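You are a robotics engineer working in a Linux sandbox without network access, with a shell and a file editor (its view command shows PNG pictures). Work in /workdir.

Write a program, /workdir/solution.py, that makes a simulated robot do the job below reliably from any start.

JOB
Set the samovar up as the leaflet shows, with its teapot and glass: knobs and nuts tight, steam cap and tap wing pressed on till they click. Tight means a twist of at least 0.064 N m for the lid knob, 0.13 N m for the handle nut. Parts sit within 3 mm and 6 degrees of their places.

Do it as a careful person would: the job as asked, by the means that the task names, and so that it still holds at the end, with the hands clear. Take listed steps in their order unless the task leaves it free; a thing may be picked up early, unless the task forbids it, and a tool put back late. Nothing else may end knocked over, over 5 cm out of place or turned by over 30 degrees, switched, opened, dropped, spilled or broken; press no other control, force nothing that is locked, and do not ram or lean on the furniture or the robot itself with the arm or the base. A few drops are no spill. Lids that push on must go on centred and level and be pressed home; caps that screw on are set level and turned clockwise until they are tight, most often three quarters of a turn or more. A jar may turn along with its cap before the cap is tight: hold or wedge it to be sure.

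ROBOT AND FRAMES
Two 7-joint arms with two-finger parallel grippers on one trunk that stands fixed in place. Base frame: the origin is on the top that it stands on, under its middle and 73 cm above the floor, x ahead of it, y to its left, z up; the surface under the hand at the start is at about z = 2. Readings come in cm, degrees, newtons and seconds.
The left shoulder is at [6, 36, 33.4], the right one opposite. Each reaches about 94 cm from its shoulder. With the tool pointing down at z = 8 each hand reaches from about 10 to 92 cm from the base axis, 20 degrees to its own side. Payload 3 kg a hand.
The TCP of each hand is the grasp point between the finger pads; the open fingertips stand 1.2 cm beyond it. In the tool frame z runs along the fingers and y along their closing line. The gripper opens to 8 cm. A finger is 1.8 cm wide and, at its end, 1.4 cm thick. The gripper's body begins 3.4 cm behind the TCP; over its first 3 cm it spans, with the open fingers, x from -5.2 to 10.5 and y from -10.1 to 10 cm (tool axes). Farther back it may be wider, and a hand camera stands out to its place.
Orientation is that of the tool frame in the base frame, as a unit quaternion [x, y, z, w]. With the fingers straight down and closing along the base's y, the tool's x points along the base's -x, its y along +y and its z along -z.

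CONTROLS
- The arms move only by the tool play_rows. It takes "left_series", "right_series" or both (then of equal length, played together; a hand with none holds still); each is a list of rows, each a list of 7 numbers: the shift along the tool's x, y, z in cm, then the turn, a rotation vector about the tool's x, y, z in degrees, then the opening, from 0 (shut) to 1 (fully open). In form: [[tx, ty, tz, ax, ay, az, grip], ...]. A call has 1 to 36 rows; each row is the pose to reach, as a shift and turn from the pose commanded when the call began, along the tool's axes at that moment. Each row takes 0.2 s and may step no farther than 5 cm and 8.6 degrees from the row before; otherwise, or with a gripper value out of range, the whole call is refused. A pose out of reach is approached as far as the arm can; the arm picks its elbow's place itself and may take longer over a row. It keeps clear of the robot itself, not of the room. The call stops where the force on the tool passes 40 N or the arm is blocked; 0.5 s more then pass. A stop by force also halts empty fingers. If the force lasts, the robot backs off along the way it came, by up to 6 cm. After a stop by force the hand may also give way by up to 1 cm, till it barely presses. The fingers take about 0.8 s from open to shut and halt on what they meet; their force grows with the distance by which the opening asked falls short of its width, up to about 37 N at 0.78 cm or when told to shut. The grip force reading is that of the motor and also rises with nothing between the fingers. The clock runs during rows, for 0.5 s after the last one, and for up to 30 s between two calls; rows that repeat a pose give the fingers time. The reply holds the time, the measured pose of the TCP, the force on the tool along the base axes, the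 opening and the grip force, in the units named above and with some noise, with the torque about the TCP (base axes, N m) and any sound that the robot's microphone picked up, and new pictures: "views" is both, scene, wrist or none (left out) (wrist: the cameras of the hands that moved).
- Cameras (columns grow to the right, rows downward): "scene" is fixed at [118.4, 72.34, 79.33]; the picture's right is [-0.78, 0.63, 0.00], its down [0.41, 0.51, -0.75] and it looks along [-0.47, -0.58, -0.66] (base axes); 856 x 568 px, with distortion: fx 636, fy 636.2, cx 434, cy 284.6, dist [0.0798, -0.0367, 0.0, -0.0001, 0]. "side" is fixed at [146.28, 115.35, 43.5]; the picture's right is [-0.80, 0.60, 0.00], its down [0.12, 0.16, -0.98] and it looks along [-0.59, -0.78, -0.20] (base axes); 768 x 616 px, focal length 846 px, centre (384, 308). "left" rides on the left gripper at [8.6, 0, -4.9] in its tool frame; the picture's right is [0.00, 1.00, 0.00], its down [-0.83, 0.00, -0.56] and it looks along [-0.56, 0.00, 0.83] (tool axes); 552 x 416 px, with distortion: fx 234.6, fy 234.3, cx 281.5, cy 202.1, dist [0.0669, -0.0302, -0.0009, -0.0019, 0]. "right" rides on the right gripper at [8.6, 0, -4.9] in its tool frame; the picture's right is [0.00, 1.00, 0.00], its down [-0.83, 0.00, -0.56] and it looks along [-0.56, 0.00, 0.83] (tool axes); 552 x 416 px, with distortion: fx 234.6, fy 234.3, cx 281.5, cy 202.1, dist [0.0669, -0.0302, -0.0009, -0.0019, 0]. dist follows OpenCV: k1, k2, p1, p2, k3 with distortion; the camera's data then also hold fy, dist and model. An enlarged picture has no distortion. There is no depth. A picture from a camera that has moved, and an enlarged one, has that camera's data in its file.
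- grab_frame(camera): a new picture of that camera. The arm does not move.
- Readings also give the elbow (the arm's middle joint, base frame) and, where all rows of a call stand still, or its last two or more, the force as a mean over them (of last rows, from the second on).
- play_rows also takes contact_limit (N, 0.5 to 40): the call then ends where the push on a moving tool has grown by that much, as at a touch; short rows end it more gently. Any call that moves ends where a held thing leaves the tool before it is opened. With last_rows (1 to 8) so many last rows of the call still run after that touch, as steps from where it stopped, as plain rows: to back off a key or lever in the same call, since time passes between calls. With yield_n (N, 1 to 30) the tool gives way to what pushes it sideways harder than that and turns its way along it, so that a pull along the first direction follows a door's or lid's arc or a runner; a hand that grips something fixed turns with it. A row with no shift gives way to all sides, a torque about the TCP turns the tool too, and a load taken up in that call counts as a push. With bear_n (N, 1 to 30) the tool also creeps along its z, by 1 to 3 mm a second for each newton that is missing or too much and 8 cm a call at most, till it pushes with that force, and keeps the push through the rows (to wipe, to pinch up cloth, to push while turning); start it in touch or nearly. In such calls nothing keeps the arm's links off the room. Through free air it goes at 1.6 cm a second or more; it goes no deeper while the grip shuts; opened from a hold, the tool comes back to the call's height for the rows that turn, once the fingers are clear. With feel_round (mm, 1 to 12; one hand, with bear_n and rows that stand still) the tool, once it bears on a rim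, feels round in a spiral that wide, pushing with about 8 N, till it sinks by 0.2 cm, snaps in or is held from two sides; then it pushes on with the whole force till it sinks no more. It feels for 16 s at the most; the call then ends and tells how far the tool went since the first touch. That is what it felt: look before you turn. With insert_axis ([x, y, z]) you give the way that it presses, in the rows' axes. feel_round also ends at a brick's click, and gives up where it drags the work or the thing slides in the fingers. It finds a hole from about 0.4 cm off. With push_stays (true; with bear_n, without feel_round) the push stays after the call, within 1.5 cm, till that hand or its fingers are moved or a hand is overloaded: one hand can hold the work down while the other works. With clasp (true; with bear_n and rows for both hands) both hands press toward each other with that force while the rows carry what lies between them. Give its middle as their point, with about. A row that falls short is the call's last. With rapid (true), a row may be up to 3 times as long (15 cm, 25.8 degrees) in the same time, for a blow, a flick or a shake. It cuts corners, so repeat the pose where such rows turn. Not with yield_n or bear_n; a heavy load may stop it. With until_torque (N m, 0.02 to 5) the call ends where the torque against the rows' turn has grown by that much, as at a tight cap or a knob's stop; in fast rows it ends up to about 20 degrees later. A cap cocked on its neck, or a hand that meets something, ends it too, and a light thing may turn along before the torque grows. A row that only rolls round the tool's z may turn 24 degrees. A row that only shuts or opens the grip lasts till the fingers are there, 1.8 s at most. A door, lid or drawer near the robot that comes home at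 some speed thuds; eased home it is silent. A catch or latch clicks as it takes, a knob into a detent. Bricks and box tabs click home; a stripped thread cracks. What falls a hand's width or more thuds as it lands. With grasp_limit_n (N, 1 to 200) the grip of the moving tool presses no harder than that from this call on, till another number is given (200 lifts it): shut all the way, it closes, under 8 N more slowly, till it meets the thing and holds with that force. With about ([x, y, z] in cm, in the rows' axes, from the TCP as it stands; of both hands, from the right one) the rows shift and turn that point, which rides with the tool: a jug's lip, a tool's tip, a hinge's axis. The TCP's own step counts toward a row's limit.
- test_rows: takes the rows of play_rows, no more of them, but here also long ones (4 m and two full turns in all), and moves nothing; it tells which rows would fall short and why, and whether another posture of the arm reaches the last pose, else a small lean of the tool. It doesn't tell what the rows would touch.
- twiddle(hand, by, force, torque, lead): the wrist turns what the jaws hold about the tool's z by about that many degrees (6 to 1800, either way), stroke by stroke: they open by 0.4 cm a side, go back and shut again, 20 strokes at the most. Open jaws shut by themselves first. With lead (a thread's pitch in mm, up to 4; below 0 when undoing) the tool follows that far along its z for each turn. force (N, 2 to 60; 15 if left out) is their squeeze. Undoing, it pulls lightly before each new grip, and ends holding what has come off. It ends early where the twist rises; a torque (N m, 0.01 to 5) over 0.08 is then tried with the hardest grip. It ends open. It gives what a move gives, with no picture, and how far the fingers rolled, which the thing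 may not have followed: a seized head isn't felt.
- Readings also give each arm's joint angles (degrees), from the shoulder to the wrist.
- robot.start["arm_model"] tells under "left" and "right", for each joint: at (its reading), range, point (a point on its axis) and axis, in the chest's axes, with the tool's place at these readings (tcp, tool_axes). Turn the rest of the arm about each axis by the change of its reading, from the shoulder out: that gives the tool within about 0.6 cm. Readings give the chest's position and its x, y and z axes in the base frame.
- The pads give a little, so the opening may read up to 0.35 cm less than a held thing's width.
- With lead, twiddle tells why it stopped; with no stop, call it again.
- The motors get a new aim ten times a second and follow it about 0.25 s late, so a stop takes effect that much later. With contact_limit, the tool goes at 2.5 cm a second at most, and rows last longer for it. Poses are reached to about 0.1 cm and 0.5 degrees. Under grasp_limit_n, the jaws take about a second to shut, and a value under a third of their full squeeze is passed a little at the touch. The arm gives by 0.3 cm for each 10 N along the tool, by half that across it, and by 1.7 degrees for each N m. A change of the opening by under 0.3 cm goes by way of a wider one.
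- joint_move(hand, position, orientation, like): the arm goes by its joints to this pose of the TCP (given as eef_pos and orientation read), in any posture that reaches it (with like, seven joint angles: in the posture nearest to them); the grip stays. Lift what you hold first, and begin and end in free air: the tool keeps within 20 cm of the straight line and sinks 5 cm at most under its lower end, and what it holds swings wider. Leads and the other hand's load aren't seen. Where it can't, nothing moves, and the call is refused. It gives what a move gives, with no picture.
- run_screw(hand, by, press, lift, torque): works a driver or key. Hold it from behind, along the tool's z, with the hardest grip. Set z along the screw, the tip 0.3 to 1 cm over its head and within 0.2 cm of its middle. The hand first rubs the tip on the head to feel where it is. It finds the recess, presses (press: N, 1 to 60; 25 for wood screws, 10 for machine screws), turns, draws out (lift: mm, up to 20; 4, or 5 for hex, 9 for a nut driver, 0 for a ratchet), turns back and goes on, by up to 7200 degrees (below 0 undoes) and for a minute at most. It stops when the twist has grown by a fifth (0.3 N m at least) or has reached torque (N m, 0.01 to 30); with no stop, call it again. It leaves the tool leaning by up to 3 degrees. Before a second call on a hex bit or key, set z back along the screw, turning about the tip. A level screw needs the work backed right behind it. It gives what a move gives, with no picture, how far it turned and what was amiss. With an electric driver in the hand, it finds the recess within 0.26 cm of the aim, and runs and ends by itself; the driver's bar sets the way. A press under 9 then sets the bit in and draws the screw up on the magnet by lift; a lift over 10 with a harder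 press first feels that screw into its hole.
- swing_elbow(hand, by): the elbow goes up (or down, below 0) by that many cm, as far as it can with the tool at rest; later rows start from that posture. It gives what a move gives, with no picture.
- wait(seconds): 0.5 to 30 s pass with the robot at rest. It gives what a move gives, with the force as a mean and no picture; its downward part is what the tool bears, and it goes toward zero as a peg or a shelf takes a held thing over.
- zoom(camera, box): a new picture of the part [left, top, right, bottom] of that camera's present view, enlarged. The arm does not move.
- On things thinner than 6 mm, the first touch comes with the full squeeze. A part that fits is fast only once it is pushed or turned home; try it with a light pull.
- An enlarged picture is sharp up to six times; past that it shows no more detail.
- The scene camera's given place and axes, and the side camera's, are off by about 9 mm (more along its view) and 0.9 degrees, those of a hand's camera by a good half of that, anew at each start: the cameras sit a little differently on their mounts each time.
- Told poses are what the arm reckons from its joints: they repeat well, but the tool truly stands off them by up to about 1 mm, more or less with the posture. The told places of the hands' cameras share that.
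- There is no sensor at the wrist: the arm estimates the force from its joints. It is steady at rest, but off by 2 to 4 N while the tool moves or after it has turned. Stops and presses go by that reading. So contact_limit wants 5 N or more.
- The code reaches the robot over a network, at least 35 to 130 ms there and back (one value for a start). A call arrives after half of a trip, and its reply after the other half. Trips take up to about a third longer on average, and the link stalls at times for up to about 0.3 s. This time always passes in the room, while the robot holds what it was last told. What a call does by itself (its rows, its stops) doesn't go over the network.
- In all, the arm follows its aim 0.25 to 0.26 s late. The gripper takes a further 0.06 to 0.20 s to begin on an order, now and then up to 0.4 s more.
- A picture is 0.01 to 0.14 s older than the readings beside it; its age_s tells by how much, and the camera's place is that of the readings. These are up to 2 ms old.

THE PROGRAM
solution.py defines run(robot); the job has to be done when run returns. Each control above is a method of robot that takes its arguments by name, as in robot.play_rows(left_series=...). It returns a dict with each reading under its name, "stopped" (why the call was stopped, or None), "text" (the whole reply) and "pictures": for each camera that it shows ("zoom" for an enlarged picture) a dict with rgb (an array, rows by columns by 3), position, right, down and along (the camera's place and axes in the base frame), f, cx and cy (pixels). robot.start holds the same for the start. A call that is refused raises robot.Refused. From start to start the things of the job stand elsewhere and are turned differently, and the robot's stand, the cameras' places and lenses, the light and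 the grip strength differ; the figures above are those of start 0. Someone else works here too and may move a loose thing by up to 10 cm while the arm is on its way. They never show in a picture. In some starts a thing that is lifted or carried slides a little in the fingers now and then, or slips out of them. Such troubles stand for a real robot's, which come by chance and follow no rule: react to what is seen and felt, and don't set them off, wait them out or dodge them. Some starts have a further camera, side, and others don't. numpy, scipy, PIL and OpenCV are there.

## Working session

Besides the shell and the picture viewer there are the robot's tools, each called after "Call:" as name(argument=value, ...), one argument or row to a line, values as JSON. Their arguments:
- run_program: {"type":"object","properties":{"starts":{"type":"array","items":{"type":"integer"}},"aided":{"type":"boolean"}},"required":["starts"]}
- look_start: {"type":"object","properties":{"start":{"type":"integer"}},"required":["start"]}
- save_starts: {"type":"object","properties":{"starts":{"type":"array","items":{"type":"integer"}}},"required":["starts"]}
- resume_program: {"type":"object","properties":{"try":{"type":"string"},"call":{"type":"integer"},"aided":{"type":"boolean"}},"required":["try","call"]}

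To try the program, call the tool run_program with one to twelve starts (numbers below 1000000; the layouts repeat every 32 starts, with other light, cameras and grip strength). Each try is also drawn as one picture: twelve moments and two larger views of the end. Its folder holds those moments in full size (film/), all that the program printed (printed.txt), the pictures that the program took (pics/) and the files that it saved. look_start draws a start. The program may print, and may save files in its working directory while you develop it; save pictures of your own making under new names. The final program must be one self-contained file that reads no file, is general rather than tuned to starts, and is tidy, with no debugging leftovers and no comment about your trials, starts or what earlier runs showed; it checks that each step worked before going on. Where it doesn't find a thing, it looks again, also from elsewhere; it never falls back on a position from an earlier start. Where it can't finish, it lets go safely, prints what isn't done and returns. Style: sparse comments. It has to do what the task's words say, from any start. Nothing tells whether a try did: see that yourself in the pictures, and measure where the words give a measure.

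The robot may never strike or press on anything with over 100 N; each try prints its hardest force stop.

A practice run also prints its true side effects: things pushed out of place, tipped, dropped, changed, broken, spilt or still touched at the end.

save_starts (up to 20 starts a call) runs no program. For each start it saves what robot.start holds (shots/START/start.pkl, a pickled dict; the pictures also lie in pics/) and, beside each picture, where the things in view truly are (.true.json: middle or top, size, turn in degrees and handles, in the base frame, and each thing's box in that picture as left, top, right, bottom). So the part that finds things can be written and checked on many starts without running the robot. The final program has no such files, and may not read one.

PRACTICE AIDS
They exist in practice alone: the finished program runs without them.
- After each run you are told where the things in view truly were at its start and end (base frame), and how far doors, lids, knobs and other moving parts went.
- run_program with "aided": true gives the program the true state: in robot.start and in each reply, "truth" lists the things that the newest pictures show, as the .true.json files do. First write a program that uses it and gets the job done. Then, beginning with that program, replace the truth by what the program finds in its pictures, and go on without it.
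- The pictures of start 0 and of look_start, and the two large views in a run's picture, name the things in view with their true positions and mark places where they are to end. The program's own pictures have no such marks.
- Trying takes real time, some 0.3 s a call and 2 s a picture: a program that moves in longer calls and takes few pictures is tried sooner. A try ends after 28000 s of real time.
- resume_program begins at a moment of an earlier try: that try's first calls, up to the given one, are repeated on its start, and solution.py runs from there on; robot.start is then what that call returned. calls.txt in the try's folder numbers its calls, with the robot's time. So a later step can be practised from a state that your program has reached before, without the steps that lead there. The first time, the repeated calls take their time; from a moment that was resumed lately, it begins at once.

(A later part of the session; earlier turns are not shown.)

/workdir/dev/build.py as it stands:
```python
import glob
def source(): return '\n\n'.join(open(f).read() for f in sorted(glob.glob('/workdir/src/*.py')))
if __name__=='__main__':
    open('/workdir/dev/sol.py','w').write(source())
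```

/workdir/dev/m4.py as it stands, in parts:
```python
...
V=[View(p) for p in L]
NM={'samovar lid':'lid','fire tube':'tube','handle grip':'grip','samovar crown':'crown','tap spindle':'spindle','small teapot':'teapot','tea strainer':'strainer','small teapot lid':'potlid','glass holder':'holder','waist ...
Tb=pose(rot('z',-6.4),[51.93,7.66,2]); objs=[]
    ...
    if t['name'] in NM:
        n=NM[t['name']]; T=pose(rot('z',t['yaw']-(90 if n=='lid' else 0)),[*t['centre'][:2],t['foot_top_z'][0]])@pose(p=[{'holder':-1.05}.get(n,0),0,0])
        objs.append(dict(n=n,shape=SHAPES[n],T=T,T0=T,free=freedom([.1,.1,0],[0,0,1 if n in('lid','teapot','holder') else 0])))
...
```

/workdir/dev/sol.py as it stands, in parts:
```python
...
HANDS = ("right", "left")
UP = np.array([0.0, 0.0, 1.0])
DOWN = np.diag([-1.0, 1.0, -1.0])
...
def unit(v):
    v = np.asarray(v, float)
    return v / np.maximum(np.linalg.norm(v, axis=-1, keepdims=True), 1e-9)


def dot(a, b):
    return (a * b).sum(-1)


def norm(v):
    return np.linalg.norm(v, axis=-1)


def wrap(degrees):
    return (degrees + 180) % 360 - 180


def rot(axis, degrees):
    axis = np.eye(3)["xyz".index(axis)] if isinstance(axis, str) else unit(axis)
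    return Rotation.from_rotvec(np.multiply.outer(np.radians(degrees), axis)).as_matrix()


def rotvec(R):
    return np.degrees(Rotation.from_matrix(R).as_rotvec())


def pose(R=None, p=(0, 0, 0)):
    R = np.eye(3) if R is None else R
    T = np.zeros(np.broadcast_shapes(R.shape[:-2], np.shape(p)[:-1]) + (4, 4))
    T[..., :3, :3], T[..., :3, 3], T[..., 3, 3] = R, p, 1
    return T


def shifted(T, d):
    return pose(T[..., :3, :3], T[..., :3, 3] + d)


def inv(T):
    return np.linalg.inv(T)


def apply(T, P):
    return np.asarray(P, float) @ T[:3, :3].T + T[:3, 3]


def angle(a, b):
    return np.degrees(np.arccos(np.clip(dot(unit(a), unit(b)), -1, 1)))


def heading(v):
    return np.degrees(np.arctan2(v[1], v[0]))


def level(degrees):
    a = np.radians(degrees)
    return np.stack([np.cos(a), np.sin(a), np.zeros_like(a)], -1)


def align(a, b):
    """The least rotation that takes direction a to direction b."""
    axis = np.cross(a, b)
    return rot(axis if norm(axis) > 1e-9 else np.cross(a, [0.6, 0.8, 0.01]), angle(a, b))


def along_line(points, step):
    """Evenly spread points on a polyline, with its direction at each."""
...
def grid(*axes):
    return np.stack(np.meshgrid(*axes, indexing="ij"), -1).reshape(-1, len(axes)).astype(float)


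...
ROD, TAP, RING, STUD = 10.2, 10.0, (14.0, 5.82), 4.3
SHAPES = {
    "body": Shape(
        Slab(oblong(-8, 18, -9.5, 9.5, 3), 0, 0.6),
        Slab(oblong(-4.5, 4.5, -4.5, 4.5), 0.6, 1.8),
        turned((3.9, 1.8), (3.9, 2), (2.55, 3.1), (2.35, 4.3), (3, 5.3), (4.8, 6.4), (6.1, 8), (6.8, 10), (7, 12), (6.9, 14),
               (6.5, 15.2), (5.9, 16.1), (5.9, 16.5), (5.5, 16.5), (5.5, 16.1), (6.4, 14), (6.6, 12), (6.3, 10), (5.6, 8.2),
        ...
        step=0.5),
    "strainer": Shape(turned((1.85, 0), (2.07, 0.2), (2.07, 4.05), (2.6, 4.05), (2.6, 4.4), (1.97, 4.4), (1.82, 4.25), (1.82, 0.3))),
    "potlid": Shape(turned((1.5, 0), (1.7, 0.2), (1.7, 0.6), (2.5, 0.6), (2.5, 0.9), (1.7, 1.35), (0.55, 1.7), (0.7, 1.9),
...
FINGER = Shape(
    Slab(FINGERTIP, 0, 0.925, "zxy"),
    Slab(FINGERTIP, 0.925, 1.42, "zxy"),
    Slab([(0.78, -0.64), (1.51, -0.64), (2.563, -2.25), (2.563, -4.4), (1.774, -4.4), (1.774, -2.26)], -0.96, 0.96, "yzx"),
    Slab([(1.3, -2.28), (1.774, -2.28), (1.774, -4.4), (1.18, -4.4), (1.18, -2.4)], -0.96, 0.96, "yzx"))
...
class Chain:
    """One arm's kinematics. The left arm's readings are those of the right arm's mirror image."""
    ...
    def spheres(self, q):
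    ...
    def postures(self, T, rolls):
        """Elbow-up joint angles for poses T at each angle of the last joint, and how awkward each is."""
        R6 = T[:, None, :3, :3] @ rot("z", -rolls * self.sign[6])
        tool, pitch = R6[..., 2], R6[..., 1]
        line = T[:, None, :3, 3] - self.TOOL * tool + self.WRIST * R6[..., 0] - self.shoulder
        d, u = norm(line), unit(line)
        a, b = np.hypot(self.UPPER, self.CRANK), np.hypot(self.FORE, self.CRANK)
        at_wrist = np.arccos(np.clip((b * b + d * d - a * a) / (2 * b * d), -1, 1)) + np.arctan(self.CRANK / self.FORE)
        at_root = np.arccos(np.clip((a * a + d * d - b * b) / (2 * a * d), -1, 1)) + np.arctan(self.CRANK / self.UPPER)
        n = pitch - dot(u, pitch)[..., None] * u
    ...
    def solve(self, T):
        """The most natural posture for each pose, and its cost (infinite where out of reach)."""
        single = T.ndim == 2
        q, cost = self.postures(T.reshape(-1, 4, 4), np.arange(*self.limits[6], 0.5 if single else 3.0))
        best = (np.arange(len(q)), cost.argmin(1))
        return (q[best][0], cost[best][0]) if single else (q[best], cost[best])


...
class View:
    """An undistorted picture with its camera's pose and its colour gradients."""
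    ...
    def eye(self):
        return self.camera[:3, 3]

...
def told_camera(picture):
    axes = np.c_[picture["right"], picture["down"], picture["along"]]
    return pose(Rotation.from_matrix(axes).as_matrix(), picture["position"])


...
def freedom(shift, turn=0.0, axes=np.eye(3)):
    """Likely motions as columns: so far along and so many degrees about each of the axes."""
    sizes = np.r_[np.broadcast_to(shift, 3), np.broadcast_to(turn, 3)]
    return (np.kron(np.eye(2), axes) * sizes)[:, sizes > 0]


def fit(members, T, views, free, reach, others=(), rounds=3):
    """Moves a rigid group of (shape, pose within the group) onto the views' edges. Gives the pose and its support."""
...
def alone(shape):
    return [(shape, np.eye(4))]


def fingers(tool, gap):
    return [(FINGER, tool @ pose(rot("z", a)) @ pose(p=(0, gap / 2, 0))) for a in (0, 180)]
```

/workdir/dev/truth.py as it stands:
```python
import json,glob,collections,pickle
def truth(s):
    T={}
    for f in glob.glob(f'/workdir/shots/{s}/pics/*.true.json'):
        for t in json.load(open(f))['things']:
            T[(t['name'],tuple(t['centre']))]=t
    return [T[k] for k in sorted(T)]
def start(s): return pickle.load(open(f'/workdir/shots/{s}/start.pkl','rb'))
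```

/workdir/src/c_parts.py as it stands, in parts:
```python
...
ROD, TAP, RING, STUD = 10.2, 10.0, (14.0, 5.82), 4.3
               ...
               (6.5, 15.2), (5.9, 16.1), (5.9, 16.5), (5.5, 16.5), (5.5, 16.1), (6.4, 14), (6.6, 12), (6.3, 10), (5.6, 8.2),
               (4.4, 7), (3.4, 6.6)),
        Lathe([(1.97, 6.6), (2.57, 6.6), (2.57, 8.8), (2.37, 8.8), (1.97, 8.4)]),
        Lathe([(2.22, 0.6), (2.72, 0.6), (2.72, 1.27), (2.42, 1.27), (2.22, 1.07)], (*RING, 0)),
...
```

View /workdir/v/a.png

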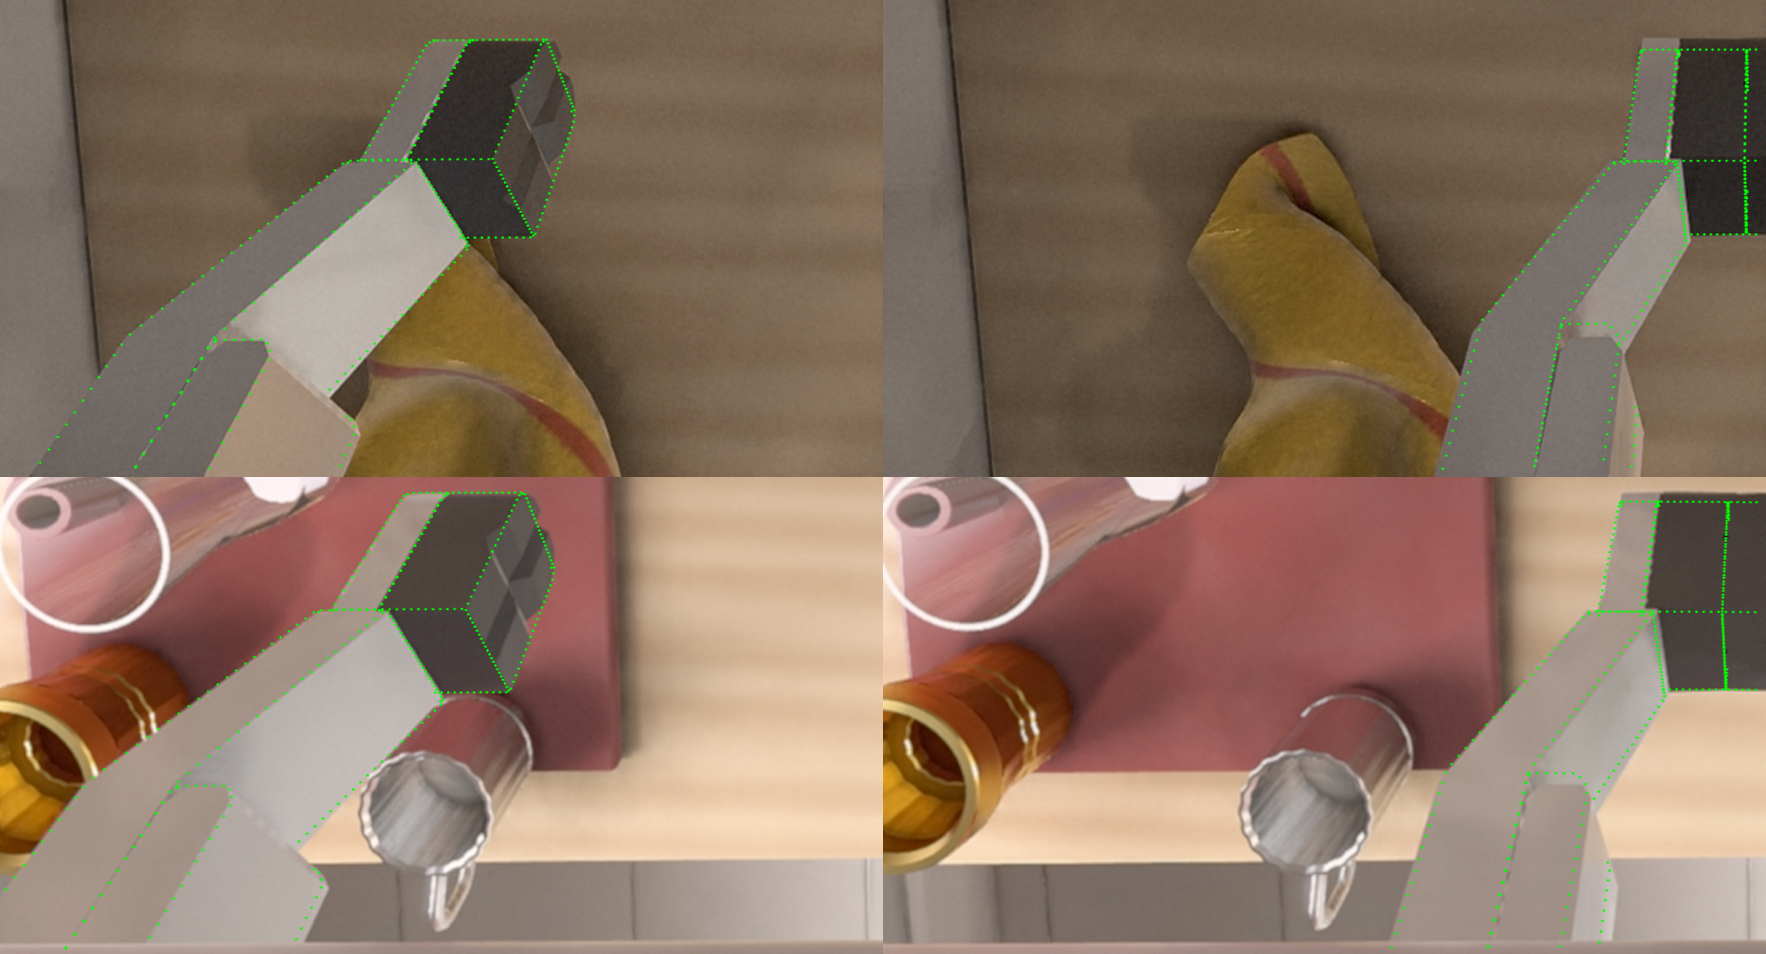

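```bash
cd /workdir && cat > src/f_arm.py <<'E'
# ---------------------------------------------------------------- one arm with its hand and camera

class Trouble(Exception):
    """A step did not work out."""


class Arm:
    def __init__(self, robot, hand):
        self.robot, self.hand, self.readings = robot, hand, dict(robot.start)
        self.chain = Chain(hand, robot.start)
        self.side = 1 if hand == "left" else -1
        self.lens = robot.start["pictures"][hand]
        self.mount = inv(self.tool) @ told_camera(self.lens)
        self.opening = self.gap
        self.load, self.hold = None, None

    def read(self, name):
        return np.array(self.readings[f"{self.hand}_{name}"], float)

    @property
    def tool(self):
        return pose(Rotation.from_quat(self.read("orientation")).as_matrix(), self.read("eef_pos"))

    @property
    def gap(self):
        return float(self.read("finger_gap"))

    @property
    def force(self):
        return self.read("wrist_force")

    def call(self, control, **arguments):
        try:
            reply = getattr(self.robot, control)(**arguments)
        except self.robot.Refused as refusal:
            raise Trouble(f"{control} was refused: {refusal}")
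        self.readings.update(reply)
        return reply

    def play(self, poses, **options):
        """Goes through the poses, a row each."""
        origin = self.tool
        for first in range(0, len(poses), 36):
            chunk = np.array(poses[first:first + 36])
            steps = inv(origin) @ chunk
            rows = np.c_[steps[:, :3, 3], rotvec(steps[:, :3, :3]), np.full(len(chunk), np.clip(self.opening / 8, 0, 1))]
            reply = self.call("play_rows", **{f"{self.hand}_series": rows.round(4).tolist()}, **options)
            origin = chunk[-1]
            if reply["stopped"]:
                break
        return reply

    def move(self, *goals, step=3.0, **options):
        rows = paced([self.tool, *goals], step)
        return self.play([*rows, rows[-1]], **options)

    def jaws(self, opening, squeeze=200):
        self.opening = opening
        return self.play([self.tool], grasp_limit_n=squeeze)

    def picture(self, points):
        """An enlarged picture that frames the points."""
        lens, size = self.lens, np.array(self.lens["rgb"].shape[1::-1], float)
        rays = apply(inv(self.tool @ self.mount), points)
        rays = np.clip(rays[:, :2] / np.maximum(rays[:, 2:], 0.1), -1.2, 1.2)
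        bulge = np.polyval([*lens["dist"][1::-1], 1], dot(rays, rays))
        uv = np.clip(rays * bulge[:, None] * lens["f"] + [lens["cx"], lens["cy"]], 0, size)
        half = size / 2 * np.clip(((np.ptp(uv, axis=0) + 8) / size).max(), 1 / 6, 1)
        middle = np.clip((uv.min(0) + uv.max(0)) / 2, half, size - half)
        if half[0] > 0.45 * size[0]:
            return self.call("grab_frame", camera=self.hand)["pictures"][self.hand]
        return self.call("zoom", camera=self.hand, box=np.r_[middle - half, middle + half].round(2).tolist())["pictures"]["zoom"]

    def view(self, points, margin=0.5):
        picture = self.picture((np.reshape(points, (-1, 1, 3)) + margin * np.r_[np.eye(3), -np.eye(3)]).reshape(-1, 3))
        view = View(picture, self.tool @ self.mount)
        view.fingers = fingers(self.tool, self.gap)
        return view

    def calibrate(self):
        """Finds how the camera sits on its mount from how it sees the fingers."""
        for opening, reach in ((8.0, 1.0), (3.0, 0.2)):
            if abs(self.gap - opening) > 0.1:
                self.jaws(opening)
            pair = fingers(np.eye(4), self.gap)
            clouds = [apply(self.tool @ place, FINGER.cloud) for _, place in pair]
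            views = [View(self.picture(cloud), self.mount) for cloud in clouds]
            seen = fit(pair, np.eye(4), views, freedom(0.4 * reach, 0.4), reach, rounds=2)[0]
            seen, support = fit(pair, seen, views, freedom(0.15, 0.5), 0.3)
            if support > 0.4:
                self.mount = inv(seen) @ self.mount


def between(a, b, t):
    turn = Rotation.from_rotvec(np.multiply.outer(t, rotvec(a[:3, :3].T @ b[:3, :3])), degrees=True)
    return pose(a[:3, :3] @ turn.as_matrix(), a[:3, 3] + np.multiply.outer(t, b[:3, 3] - a[:3, 3]))


def paced(poses, step, turn=8.2):
    """Rows along a chain of poses that start and end gently."""
    poses = np.array(poses)
    legs = inv(poses[:-1]) @ poses[1:]
    lengths = np.maximum(norm(legs[:, :3, 3]) / step, norm(rotvec(legs[:, :3, :3])) / turn) + 1e-6
    ends = np.cumsum(lengths)
    weights = np.r_[0.5, np.ones(int(ends[-1])), 0.5]
    marks = np.cumsum(weights) / weights.sum() * ends[-1]
    legs = np.minimum(np.searchsorted(ends, marks), len(ends) - 1)
    return [between(poses[i], poses[i + 1], 1 - (ends[i] - s) / lengths[i]) for i, s in zip(legs, marks)]


def backed(tool, distance):
    return tool @ pose(p=(0, 0, -distance))
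E
cat > src/g_scene.py <<'E'
# ---------------------------------------------------------------- what stands where

TABLE, MAT = 2.0, 2.8
CORNERS = grid([0, 1], [0, 1], [0, 1])


class Thing:
    def __init__(self, name, T):
        self.name, self.shape, self.T = name, SHAPES[name], T
        self.fitted = False

    @property
    def middle(self):
        return apply(self.T, self.shape.middle)

    @property
    def cloud(self):
        return apply(self.T, self.shape.cloud)

    @property
    def tilt(self):
        return angle(self.T[:3, 2], UP)


class Scene:
    def __init__(self):
        self.things, self.mats, self.clutter = [], [], np.zeros((0, 3))

    def ground(self, P):
        height = np.full(np.shape(P)[:-1], TABLE)
        for low, high in self.mats:
            height[((P[..., :2] > low) & (P[..., :2] < high)).all(-1)] = MAT
        return height

    def others(self, *but):
        return [(t.shape, t.T) for t in self.things if t not in but]

    def obstacles(self, *but):
        borders = [along_line([(x0, y0, MAT), (x1, y0, MAT), (x1, y1, MAT), (x0, y1, MAT), (x0, y0, MAT)], 0.4)[0]
                   for (x0, y0), (x1, y1) in self.mats]
        return Obstacles(self, np.vstack([self.clutter, *borders, *[t.cloud for t in self.things if t not in but]]))


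def hand_boxes(gap, sweep=0.0):
    """The hand as boxes in the tool's axes (low corners, high corners), drawn out backwards by sweep."""
    g = gap / 2
    finger = [(0.9, g, g + 1.45, -0.65, 1.2), (1, g + 0.8, g + 2.1, -1.5, -0.65), (1, g + 1.15, g + 2.6, -3.4, -1.5)]
    boxes = [(-x, min(s * y0, s * y1), z0, x, max(s * y0, s * y1), z1) for x, y0, y1, z0, z1 in finger for s in (1, -1)]
    boxes += [(-2.1, -10.1, -5, 2.1, 10.1, -3.4), (-3, -10.1, -11, 3, 10.1, -5), (-5.2, -1.7, -8.1, 0, 1.7, -4.4),
              (7.6, -1.3, -8.3, 10.2, 1.3, -4.9), (0, -1.3, -10, 11, 1.3, -6), (-4.5, -4.5, -16, 4.5, 8.8, -11)]
    return np.array(boxes)[:, :3] - UP * sweep, np.array(boxes)[:, 3:]


def box_gap(P, boxes):
    low, high = boxes
    return norm(np.maximum(np.maximum(low - P[:, None], P[:, None] - high), 0)).min(initial=5.0)


class Obstacles:
    def __init__(self, scene, points):
        self.scene, self.points, self.tree = scene, points, cKDTree(points)
        order = np.argsort(-points[:, 2])
        self.tops = points[order[np.unique(np.round(points[order, :2] / 0.8), axis=0, return_index=True)[1]]]

    def above_ground(self, tools, boxes):
        low, high = boxes
        corners = (low[:, None] + CORNERS * (high - low)[:, None]).reshape(-1, 3)
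        P = corners @ tools[..., :3, :3].swapaxes(-1, -2) + tools[..., None, :3, 3]
        return (P[..., 2] - self.scene.ground(P)).min(-1)

    def hand_gap(self, tool, boxes):
        P = apply(inv(tool), self.points)
        return box_gap(P[((P > boxes[0].min(0) - 1.5) & (P < boxes[1].max(0) + 1.5)).all(1)], boxes)

    def arm_gap(self, arm, q):
        centres, radii = arm.chain.spheres(q)
        return min((self.tree.query(centres, distance_upper_bound=10)[0] - radii).min(), (centres[:, 2] - radii).min() - MAT)

    def rise(self, T, boxes, margin):
        """How far boxes at T must go up to pass over everything."""
        P = self.tops[norm(self.tops[:, :2] - T[:2, 3]) < 19]
        P, down = apply(inv(T), P)[:, None], -T[2, :3] + 1e-9
        t0, t1 = (boxes[0] - margin - P) / down, (boxes[1] + margin - P) / down
        enter, leave = np.minimum(t0, t1).max(-1), np.maximum(t0, t1).min(-1)
        return leave[enter < leave].max(initial=margin - self.above_ground(T, boxes))
E
cat > src/h_plan.py <<'E'
# ---------------------------------------------------------------- routes and grasps

def attitude(arm, tool):
    """A tool pose as position, turn about the upright (within the wrist's range) and lean."""
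    lean = align(-UP, tool[:3, 2])
    middle = heading(tool[:3, 3] - 20 * tool[:3, 2] - arm.chain.shoulder) - 45 * arm.side
    turn = heading((lean.T @ tool[:3, :3] @ DOWN)[:, 0])
    return np.r_[tool[:3, 3], middle + wrap(turn - middle), rotvec(lean)]


def from_attitude(a):
    return pose(Rotation.from_rotvec(a[..., 4:], degrees=True).as_matrix() @ rot("z", a[..., 3]) @ DOWN, a[..., :3])


def route(arm, start, goal, obstacles):
    """Poses that take the hand and its load to the goal, over whatever stands between."""
    a, b = attitude(arm, start), attitude(arm, goal)
    t = np.linspace(0, 1, 2 + int(max(norm(b[:2] - a[:2]) / 2, norm(b[3:] - a[3:]) / 12)))
    boxes = hand_boxes(max(arm.gap, arm.opening))
    inward = unit((arm.chain.shoulder - (a[:3] + b[:3]) / 2) * [1, 1, 0])
    options = []
    for margin, bow, extra in ((2.5, 0, 0), (2.5, 8, 0), (2.5, 0, 7), (2, 18, 0), (2, 12, 10), (1, 0, 0), (1, 8, 16), (1, -8, 0)):
        way = a + t[:, None] * (b - a)
        way[:, :3] += np.sin(np.pi * t)[:, None] * (bow * inward + extra * UP)
        tools = from_attitude(way)
        rises = np.array([obstacles.rise(T, boxes, margin) for T in tools])
        if arm.load:
            rises = np.maximum(rises, [obstacles.rise(T @ arm.hold, (arm.load.shape.low[None], arm.load.shape.high[None]), margin) for T in tools])
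        floor = np.maximum(way[:, 2] + rises, way[:, 2] if extra or not arm.load else min(a[2], b[2]))
        floor = np.r_[a[2], floor, b[2]]
        way[:, 2] = np.minimum(np.maximum.accumulate(floor), np.maximum.accumulate(floor[::-1])[::-1])[1:-1]
        path = [start, *from_attitude(way), goal]
        q, cost = arm.chain.solve(np.array(paced(path, 5, 20)))
        fine = np.isfinite(cost)
        gaps = np.array([obstacles.arm_gap(arm, angles) for angles in q[fine]] or [0])
        fault = 0.1 * (~fine).sum() + max(0, min(2.0, gaps[0] - 0.2, gaps[-1] - 0.2) - gaps.min())
        options.append((fault, len(options), path))
        if fault == 0:
            break
    return min(options)[2]


# For each part: its width between the pads, the heights on its axis that may be held, each with how far that
# point lies beyond the TCP, and the squeeze.
HOLDS = {
    "tube": (3.8, [(13.5, 0.3), (14, 0.7)], 200),
    "lid": (4.8, [(2.3, 0.55)], 200),
    "cap": (1.7, [(0.8, 0.6), (0.95, 0.9), (1.1, 1.05)], 200),
    "knob": (1.9, [(1.6, 0.6), (1.6, 0.9)], 200),
    "grip": (2.34, [(2, 0.3), (2.2, 0.7)], 200),
    "nut": (1.86, [(0.9, 0.55), (0.95, 0.9)], 200),
    "spindle": (1.9, [(2.9, 0.6), (2.8, 0.9)], 200),
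    "wing": (1.9, [(0.8, 0.6), (0.95, 0.9)], 200),
    "crown": (5.8, [(3.35, 0.3), (3.35, 0.7)], 200),
    "teapot": (5.2, [(6.55, 0.7)], 200),
    "strainer": (5.2, [(4.22, 0.65)], 200),
    "potlid": (1.4, [(2.35, 0.45)], 200),
    "holder": (4.24, [(2.4, 0.3), (2.6, 0.7)], 200),
    "glass": (4.4, [(7, 0.3), (7, 0.7)], 20),
}
PLATE = (0.5, [(2.3, 0.2), (2.5, 0.6)], 200)


class Grasp:
    def __init__(self, tool, width, squeeze, cost):
        self.tool, self.width, self.squeeze, self.cost = tool, width, squeeze, cost
        self.opening = min(width + 1.4, 8.0)


def grasps(name, pitches):
    """Tool poses in the part's frame that close across its axis, leaning from it by each of the pitches."""
    found = []
    kinds = [(HOLDS[name], range(0, 360, 10), 0.0)]
    if name == "wing":
        kinds = [(PLATE, (90, 270), 0.0), (HOLDS[name], range(0, 360, 10), 1.5)]
    for (width, holds, squeeze), turns, penalty in kinds:
        for (k, (height, depth)), turn, pitch in itertools.product(enumerate(holds), turns, pitches):
            tool = backed(pose(rot("z", turn) @ DOWN @ rot("y", pitch), UP * height), depth)
            found.append(Grasp(tool, width, squeeze, penalty + 0.3 * k + abs(pitch) / 25))
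    return found


class Planner:
    """Picks the arm, the grasp and the goal that leave the most room for moving one thing."""

    def __init__(self, scene, arms, thing):
        self.scene, self.arms, self.thing = scene, arms, thing
        self.obstacles = scene.obstacles(thing)
        self.known = {}

    def cost(self, arm, T, grasp, opening):
        tool = T @ grasp.tool
        key = arm.hand, opening, (tool.round(2) + 0).tobytes()
        if key not in self.known:
            self.known[key] = self.judge(arm, tool, T[:3, 3], opening)
        return self.known[key]

    def judge(self, arm, tool, foot, opening):
        boxes = hand_boxes(opening, 6)
        if self.obstacles.above_ground(tool, boxes) < 0.07:
            return np.inf
        gap = self.obstacles.hand_gap(tool, boxes)
        if gap < 0.1:
            return np.inf
        q, strain = arm.chain.solve(np.array([tool, backed(tool, 5)]))
        if not np.isfinite(strain).all():
            return np.inf
        room = self.obstacles.arm_gap(arm, q[0])
        if room < 0.3:
            return np.inf
        return strain.max() + 0.4 / min(gap, 1.5) + 2 / min(room, 4)

    def fits(self, grasp):
        return box_gap(apply(inv(grasp.tool), self.thing.shape.cloud), hand_boxes(grasp.width + 0.5, 6)) > 0.08

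    def best(self, choices, goals, extra=None):
        """The cheapest (cost, arm, grasp, goal), or None."""
        best = (np.inf,)
        choices = [g for g in choices if self.obstacles.above_ground(self.thing.T @ g.tool, hand_boxes(g.opening)) > 0.07]
        if not choices:
            return None
        tools = self.thing.T @ np.array([g.tool for g in choices])
        ranked = [(grasp.cost + strain + abs(attitude(arm, tool)[3] - attitude(arm, arm.tool)[3]) / 900, arm, grasp)
                  for arm in self.arms for grasp, tool, strain in zip(choices, tools, arm.chain.solve(tools)[1]) if np.isfinite(strain)]
        for least, arm, grasp in sorted(ranked, key=lambda r: r[0]):
            if least + 1.6 > best[0]:
                break
            taking = least + self.cost(arm, self.thing.T, grasp, grasp.opening)
            if taking + 0.8 > best[0] or not np.isfinite(taking) or not self.fits(grasp):
                continue
            turn = attitude(arm, self.thing.T @ grasp.tool)[3]
            for goal in goals:
                total = taking + self.cost(arm, goal, grasp, grasp.width + 0.8)
                if total < best[0]:
                    total += abs(attitude(arm, goal @ grasp.tool)[3] - turn) / 900 + (extra(arm, goal @ grasp.tool) if extra else 0)
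                    if total < best[0]:
                        best = total, arm, grasp, goal
        return best if len(best) > 1 else None
E
cat > dev/exp1.py <<'E'
# manipulation experiments on known positions
import sys,pickle,time,os; sys.path.insert(0,'/workdir/dev')
import build; open('/workdir/dev/sol.py','w').write(build.source())
from sol import *
from truth import truth
np.set_printoptions(precision=2,suppress=True,linewidth=170)
NAMES={'fire tube':'tube','glass holder':'holder','handle grip':'grip','handle nut':'nut','lid knob':'knob','samovar body':'body','samovar crown':'crown','samovar lid':'lid','small teapot':'teapot','small teapot lid':'potlid','tap spindle':'spindle','tea strainer':'strainer','waisted tea glass':'glass'}
def from_truth(t):
    n=NAMES[t['name']]; yaw=t['yaw']-(90 if n in('body','lid') else 0); c=np.array(t['centre']); c[2]=t['foot_top_z'][0]
    c-=level(yaw)*{'body':5,'holder':1.05}.get(n,0); return Thing(n,pose(rot('z',yaw),c))
def vec(T): return np.r_[T[:3,3],rotvec(T[:3,:3])]
def scene0():
    S=Scene(); S.things=[from_truth(t) for t in truth(0)]+[Thing('cap',pose(p=(81.2,7.1,2))),Thing('wing',pose(rot('z',0),(87.5,8.8,2)))]
    S.mats=[((52,-35),(85,-14)),((53,23),(85,45))]
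    return S
LOG=[]
def note(v,tag,things): LOG.append(dict(rgb=v.rgb,f=v.f,cx=v.centre[0]+.5,cy=v.centre[1]+.5,camera=v.camera,fingers=[f[1] for f in v.fingers],tag=tag,things=[(t.name,t.T.copy()) for t in things]))
class X:
    def __init__(s,robot):
        s.S=scene0(); s.arms=[Arm(robot,h) for h in HANDS]
    def get(s,n,fitted=False): return [t for t in s.S.things if t.name==n and (t.fitted==fitted or n=='body')][0]
    def go(s,arm,goal):
        for o in s.arms:
            park=pose(rot('z',0)@DOWN,(48,50*o.side,40))
            if o is not arm and norm(o.tool[:3,3]-park[:3,3])>3: o.move(*route(o,o.tool,park,s.S.obstacles())[1:],step=4.8)
        r=arm.move(*route(arm,arm.tool,goal,s.S.obstacles(arm.load))[1:],step=4.8)
        if r['stopped'] or norm(arm.tool[:3,3]-goal[:3,3])>.15: print('  go',r['stopped'],vec(inv(goal)@arm.tool))
    def pick(s,arm,t,g):
        arm.opening=g.opening; tool=t.T@g.tool
        up=max(3.5,(apply(inv(g.tool),t.shape.cloud)[:,2].min()*-1)+3)
        hover=backed(tool,up); aside=backed(tool,up+2)@pose(p=(-4,0,0))
        if not np.isfinite(arm.chain.solve(aside)[1]): aside=backed(tool,up+6)
        s.go(arm,aside); v1=arm.view(t.cloud,1); arm.move(hover); v2=arm.view(t.cloud,.7)
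        yaw=3 if t.name in('lid','teapot','holder') else 25 if t.name=='wing' else 0
        T,sup=fit(alone(t.shape),t.T,[v1,v2],freedom([.15,.15,.08],[0,0,yaw]),.5,s.S.others(t))
        print(' pick',t.name,arm.hand,'d',vec(inv(t.T)@T),'z',T[2,3].round(3),'sup',round(sup,2)); t.T=T
        for v in(v1,v2): note(v,'pick',[t])
        r=arm.move(backed(t.T@g.tool,up-.5),t.T@g.tool,step=1.2); f0=arm.force; e=vec(inv(t.T@g.tool)@arm.tool)
        arm.jaws(0,g.squeeze); arm.load,arm.hold=t,inv(arm.tool)@t.T
        print('  err',e,'gap',arm.gap,'f',f0,arm.force,r['stopped'],'q',arm.read('joint angles').round(0))
        arm.move(shifted(arm.tool,UP*2.5),step=1); s.inhand(arm)
    def inhand(s,arm):
        t=arm.load; t.T=arm.tool@arm.hold; v=arm.view(t.cloud,.4)
        T,sup=fit(alone(t.shape),t.T,[v],freedom([.1,.1,.1],[1.5,1.5,2 if t.name in('lid','teapot','holder','wing') else 0],arm.tool[:3,:3]),.3,s.S.others(t))
        H=inv(arm.tool)@T; print('  inhand',H[:3,3],'was',arm.hold[:3,3],'axis',np.degrees(H[:2,2]),np.degrees(arm.hold[:2,2]),'sup',round(sup,2),'gap',arm.gap,'f',arm.force)
        t.T=T; note(v,'hand',[t]); return H
    def hover(s,arm,g,base,off,goal,over,size,aside):
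        t=arm.load; spin=inv(base.T@off)@goal
        hover=shifted(goal,UP*over)@inv(arm.hold); side=unit(hover[:3,0]*[1,1,0])
        feat=lambda: apply(base.T@off,size[1]*UP+size[0]*level(np.arange(0,360,30.)))
        vs=[]
        for k,P in enumerate((shifted(hover,-side*aside+UP*1.5),shifted(hover,-side*max(aside-5,0)))):
            s.go(arm,P) if k==0 else arm.move(P)
            t.T=arm.tool@arm.hold; v=arm.view(feat(),1); v.fingers.append((t.shape,t.T)); vs.append(v)
        T,sup=fit(alone(base.shape),base.T,vs,freedom([.15,.15,.1],[0,0,1 if base.name in('body','lid') else 0]),.4,s.S.others(base,t))
        print('  base',base.name,vec(inv(base.T@off)@T@off),'z',T[2,3].round(3),'sup',round(sup,2)); base.T=T
        for v in vs: v.fingers.pop(); note(v,'base',[base,t])
        H=s.inhand(arm); d=H[:3,3]-arm.hold[:3,3]; ray=unit(apply(H,t.shape.middle)-arm.mount[:3,3]); arm.hold=shifted(H,-ray*dot(d,ray))
        seat=base.T@off@spin; arm.move(shifted(seat,UP*over)@inv(arm.hold)); return seat
    def down(s,arm,seat,entry,beyond=.3,limit=6,step=.2):
        arm.move(shifted(seat,UP*(entry+.5))@inv(arm.hold),step=1.5); f0=arm.force
        print('  at',vec(inv(seat)@arm.tool@arm.hold))
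        r=arm.move(shifted(seat,-UP*beyond)@inv(arm.hold),step=step,contact_limit=limit)
        s.rep(arm,seat,r,f0); return r
    def rep(s,arm,seat,r,f0=0):
        print('  ->',vec(inv(seat)@arm.tool@arm.hold),'f',arm.force-f0,'gap',arm.gap,'t',r['clock'],'|',r['stopped'],'|',extra_text(r))
    def release(s,arm,g,seat,up=5):
        t=arm.load; arm.jaws(g.width+.8); arm.load=None; t.T=seat; arm.move(backed(arm.tool,up),step=2); s.check(arm,t)
    def check(s,arm,t):
        v=arm.view(t.cloud,.6); T,sup=fit(alone(t.shape),t.T,[v],freedom([.05,.05,.3],[1,1,2 if t.name in('lid','teapot','holder','wing') else 0]),.6,s.S.others(t))
        print('  check',t.name,vec(inv(t.T)@T),round(sup,2)); t.T=pose(rot('z',heading(T[:3,0])),T[:3,3]); note(v,'check',[t])
    def stage(s,t,spot):
        goals=pose(rot('z',np.arange(0,360,10.)),spot); c,arm,g,goal=Planner(s.S,s.arms,t).best(grasps(t.name,range(-45,46,5)),goals)
        s.pick(arm,t,g); s.go(arm,shifted(goal,UP*2.5)@inv(arm.hold)); s.down(arm,goal,0,.05); s.release(arm,g,goal)
    def bring(s,name,base,off,over,size,aside,pitches=range(-40,41,5),extra=None):
        t=s.get(name); base=s.get(base,True); n={'lid':1,'teapot':1,'holder':1,'wing':2}.get(name,36)
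        for k in range(2):
            t0=time.time(); goals=base.T@off@pose(rot('z',np.arange(n)*360/n))
            plan=Planner(s.S,s.arms,t).best(grasps(name,pitches),goals,extra); print(name,'plan',plan and round(plan[0],2),round(time.time()-t0,1))
            if plan: break
            s.stage(t,(52,-17,2) if 0 else (44,-17,2))
        c,arm,g,goal=plan; s.pick(arm,t,g); seat=s.hover(arm,g,base,off,goal,over,size,aside); t.fitted=True
        return t,arm,g,seat,base.T@off
def session(robot,f,name):
    if robot.start['clock']>0:
        x=pickle.load(open('/workdir/dev/state_%s.pkl'%name[0],'rb'))
        for a in x.arms: a.robot=robot; a.readings.update(robot.start)
    else: x=X(robot)
    try: f(x)
    finally:
        x.arms[0].call('wait',seconds=.5)
        for a in x.arms: a.robot=None
        pickle.dump(x,open('/workdir/dev/state_%s.pkl'%name[1],'wb')); pickle.dump(LOG,open('log.pkl','wb'))
def extra_text(r): return ' '.join(l for l in r['text'].split('\n') if not l.startswith(('clock','left_','right_','chest')))[:500]
E
cat > solution.py <<'E'
import sys; sys.path.insert(0,'/workdir/dev')
from exp1 import *
def f(x):
    for a in x.arms:
        m=a.mount; a.calibrate(); print(a.hand,vec(a.mount@inv(m)))
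    t,arm,g,seat,nom=x.bring('tube','body',pose(p=(0,0,6.6)),12,(6,9),4,pitches=[0])
    x.down(arm,seat,2.2,.8); x.release(arm,g,nom)
    t,arm,g,seat,nom=x.bring('lid','tube',pose(p=(0,0,15.7-6.6)),8,(4,3),8,pitches=[0])
    x.down(arm,seat,6,.3,step=.3); x.release(arm,g,nom,7)
def run(robot): session(robot,f,'_a')
E
cat > dev/t1.py <<'E'
from exp1 import *
from truth import start
class R: start=start(0)
x=X(R)
for name,base,off,n,p in (('tube','body',pose(p=(0,0,6.6)),36,[0]),('lid','body',pose(p=(0,0,15.7)),1,[0]),('holder','body',pose(rot('z',90),(*RING,.6)),1,range(-40,41,5)),('crown','body',pose(p=(0,0,20)),36,range(-40,41,5))):
    t=x.get(name); t0=time.time(); goals=x.get(base).T@off@pose(rot('z',np.arange(n)*360/n))
    pl=Planner(x.S,x.arms,t).best(grasps(name,p),goals); print(name,time.time()-t0)
    if not pl: continue
    c,arm,g,goal=pl; print(c,arm.hand,attitude(arm,t.T@g.tool),attitude(arm,goal@g.tool)); t0=time.time()
    arm.load,arm.hold=t,inv(g.tool); P=route(arm,shifted(t.T,UP*2.5)@g.tool,shifted(goal,UP*12)@g.tool,x.S.obstacles(t)); print(np.array(P)[:,2,3],len(paced(P,4.8)),time.time()-t0)
E
cd dev && python3 t1.py
```

```text
tube 0.11426401138305664
1.5395163134883911 right [ 67.2 -39.7  15.8   2.    0.    0.    0. ] [51.93  7.62 22.4   4.    0.    0.    0.  ]
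[18.3  19.1  19.1  19.1  20.3  21.13 21.9  21.9  21.9  21.9  21.9  21.9  21.9  21.9  21.9  21.9  21.9  21.9  21.9  30.05 35.1  35.1  35.1  35.1  34.8  34.8  34.8  34.4 ] 14 0.05073142051696777
lid 0.04020047187805176
1.578676308245236 right [ 58.8  -25.2    5.65  -3.     0.     0.     0.  ] [ 51.93   7.62  20.55 -26.     0.     0.     0.  ]
[ 8.15  8.15  8.15  8.15 11.35 11.35 11.35 11.35 14.81 24.15 24.15 24.15 24.15 24.15 24.15 24.15 24.15 24.15 24.15 32.55] 13 0.041352033615112305
holder 2.444011688232422
4.8819833456590125 left [  84.65   40.93    6.1  -196.      0.      0.      0.  ] [  66.46   11.95    5.9  -116.      0.      0.      0.  ]
[ 8.6  8.6  8.6 10.3 10.3 15.8 15.8 15.8 15.8 15.8 15.8 15.8 15.8 15.8 15.8 15.8 15.8 15.8 15.8 17.6 17.9] 12 0.035106658935546875
crown 0.6638014316558838
1.7650168672023274 left [83.13 28.4   6.45  5.   -0.44  4.98  0.  ] [51.95  7.63 25.65 24.   -2.03  4.57  0.  ]
[ 8.95  8.95  8.95 10.76 11.68 11.68 11.68 11.68 11.68 11.68 12.76 15.11 15.29 15.46 23.02 24.65 24.65 24.65 24.65 24.65 24.65 37.65] 14 0.044451236724853516
```

Call:
run_program(
  starts=[0],
)

```text
start 0: the program ran to its end; ended at 56 s after 50 calls; force stops 0; side effects: none; picture: runs/007_start0/film.png
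truly, at the start (base frame, cm): samovar body middle [56.9, 7.1, 10.4], turned 84.0 degrees; fire tube middle [67.2, -39.7, 9.5], turned 12.0 degrees; samovar lid middle [58.8, -25.2, 4.2], turned 107.0 degrees; handle grip middle [73.2, -17.0, 4.8], turned 94.0 degrees; handle grip middle [49.9, -11.7, 4.0], turned -42.0 degrees; samovar crown middle [83.1, 28.4, 4.7], turned -75.0 degrees; tap spindle middle [73.9, 5.6, 4.1], turned 99.0 degrees; small teapot middle [61.9, 43.0, 6.3], turned 2.0 degrees; tea strainer middle [46.7, 30.9, 4.2], turned -178.0 degrees; small teapot lid middle [81.2, 16.9, 3.6], turned -163.0 degrees; glass holder middle [85.7, 41.0, 4.6], turned 4.0 degrees; waisted tea glass middle [73.9, 35.2, 6.4], turned -166.0 degrees; lid knob middle [83.4, -9.5, 3.2], turned -57.0 degrees; handle nut middle [85.9, -38.5, 2.9], turned 165.0 degrees; lid knob middle [82.4, -28.0, 4.0], turned 68.0 degrees; handle nut middle [78.3, -2.3, 2.9], turned -45.0 degrees
truly, at the end (base frame, cm): samovar body middle [56.9, 7.1, 10.4], turned 84.0 degrees; fire tube middle [51.9, 7.6, 15.3], turned 14.0 degrees; samovar lid middle [52.0, 7.6, 19.2], turned 82.0 degrees; handle grip middle [73.2, -17.0, 4.8], turned 93.0 degrees; handle grip middle [49.9, -11.7, 4.0], turned -42.0 degrees; samovar crown middle [83.1, 28.4, 4.7], turned -75.0 degrees; tap spindle middle [73.9, 5.6, 4.1], turned 99.0 degrees; small teapot middle [61.9, 43.0, 6.3], turned 2.0 degrees; tea strainer middle [46.7, 30.9, 4.2], turned -178.0 degrees; small teapot lid middle [81.2, 16.9, 3.6], turned -163.0 degrees; glass holder middle [85.7, 41.0, 4.6], turned 4.0 degrees; waisted tea glass middle [73.9, 35.2, 6.4], turned -166.0 degrees; lid knob middle [83.4, -9.5, 3.2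], turned -57.0 degrees; handle nut middle [85.9, -38.5, 2.9], turned 165.0 degrees; lid knob middle [82.4, -28.0, 4.0], turned 68.0 degrees; handle nut middle [78.3, -2.3, 2.9], turned -45.0 degrees
right [ 0.4   0.18 -0.33 -0.19 -0.45  0.23]
left [-0.    0.43 -0.36 -0.03 -0.04  0.24]
tube plan 1.54 0.1
 pick tube right d [ 0.   -0.02 -0.06  0.    0.    0.  ] z 1.936 sup 0.55
  err [-0.    0.01  0.04 -0.46  0.22  0.17] gap 3.7 f [1.5 0.9 1.3] [1.5 1.1 1.3] None q [ -3.  24.  -1. 113.   1.  43.  -6.]
  inhand [-0.06 -0.05 13.75] was [-0.05 -0.09 13.78] axis [0.15 0.2 ] [0.22 0.35] sup 0.56 gap 3.7 f [ 0.3  0.6 -1. ]
  base body [ 0.11  0.   -0.03  0.    0.   -0.59] z 1.967 sup 0.53
  inhand [-0.04 -0.04 13.75] was [-0.05 -0.09 13.78] axis [0.06 0.17] [0.22 0.35] sup 0.66 gap 3.7 f [ 0.7  1.  -0.9]
  at [ 0.03 -0.05  2.66 -0.2  -0.14 -0.26]
  -> [ 0.05 -0.09 -0.78 -0.2  -0.14 -0.26] f [-0.9 -0.9  0.7] gap 3.7 t 28.2 | None | right joints allow a turn about the tool's z of: [80.0, -280.0]
  check tube [ 0.02 -0.01 -0.4   0.02 -0.42  0.  ] 0.53
lid plan 2.45 0.2
  go None [ 0.08 -0.2  -0.14  0.35  0.11  0.09]
 pick lid right d [ 0.   -0.02 -0.07  0.    0.    0.75] z 2.725 sup 0.52
  err [-0.01  0.03 -0.01  0.35  0.11  0.04] gap 4.83 f [-0.5  0.4  0.6] [-0.3  1.   0.5] None q [  8.  27.   3. 128.  -4.  25.  17.]
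  inhand [0.01 0.01 2.87] was [ 0.01 -0.    2.86] axis [ 0.61 -0.22] [ 0.11 -0.35] sup 0.57 gap 4.83 f [-1.2 -0.3 -2. ]
  go None [-0.06 -0.07 -0.2  -0.32  0.   -0.14]
  base tube [-0.1  -0.03 -0.3   0.    0.    0.  ] z 7.868 sup 0.61
  inhand [0.01 0.   2.87] was [ 0.01 -0.    2.86] axis [ 0.62 -0.12] [ 0.11 -0.35] sup 0.55 gap 4.83 f [-1.7  0.2 -1.9]
  at [-0.02 -0.    6.49  0.31 -0.1   0.  ]
  -> [ 0.06  0.02  0.8  -0.07 -0.4   0.  ] f [-0.7  3.6  1.3] gap 4.83 t 52.1 | stopped in row 23 (right hand): the force on the tool changed by as much as was asked; the commanded pose now lies on the row's line, as far along as the tool got | right joints allow a turn about the tool's z of: [50.0, -310.0] stopped in row 23 (right hand): the force on the tool changed by as much as was asked; the commanded pose now lies on the row's line, as far along as the tool got
  check lid [ 0.05 -0.03  0.71 -0.26 -0.31  0.42] 0.54
```

```bash
cd /workdir && sed -i 's/(4.4, 7), (3.4, 6.6)),/(4.4, 7), (3.4, 6.6), (2.57, 6.6), (2.57, 5.8)),/; s/Lathe(\[(1.97, 6.6), (2.57, 6.6)/Lathe([(1.97, 5.8), (2.57, 5.8)/' src/c_parts.py && sed -i "s/,'|',r\['stopped'\],'|',extra_text/,'|',extra_text/; s/'right_','chest')))\[:500\]/'right_','chest','right joints','left joints'))).replace('the commanded pose now lies on the row\\\\'s line, as far along as the tool got','')[:500]/" dev/exp1.py && tail -1 dev/exp1.py && cat > solution.py <<'E'
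import sys; sys.path.insert(0,'/workdir/dev')
from exp1 import *
def f(x):
    t,arm,g,seat,nom=x.bring('cap','lid',pose(p=(STUD,0,1.2)),2.5,(1.5,.3),5)
    x.down(arm,seat,.7,.3,step=.1)
    f0=arm.force; T0=arm.tool
    for k in range(7):
        r=arm.play([shifted(arm.tool,-UP*.15)]*2); x.rep(arm,seat,r,f0)
        if arm.force[2]>28: break
    x.inhand(arm)
    x.release(arm,g,nom)
    body=x.get('body')
    t,arm,g,seat,nom=x.bring('knob','lid',pose(p=(0,STUD,1.2)),2.5,(1.5,.3),5,pitches=[0],extra=lambda a,T:abs(wrap(2*(heading(T[:3,1])-heading(body.T[:3,0])-30)))/20)
    x.down(arm,seat,.8,.3,step=.1)
    x.inhand(arm); x.cur=t,arm,g,seat,nom
def run(robot): session(robot,f,'ab')
E
```

```text
def extra_text(r): return ' '.join(l for l in r['text'].split('\n') if not l.startswith(('clock','left_','right_','chest','right joints','left joints'))).replace('the commanded pose now lies on the row\'s line, as far along as the tool got','')[:500]
```

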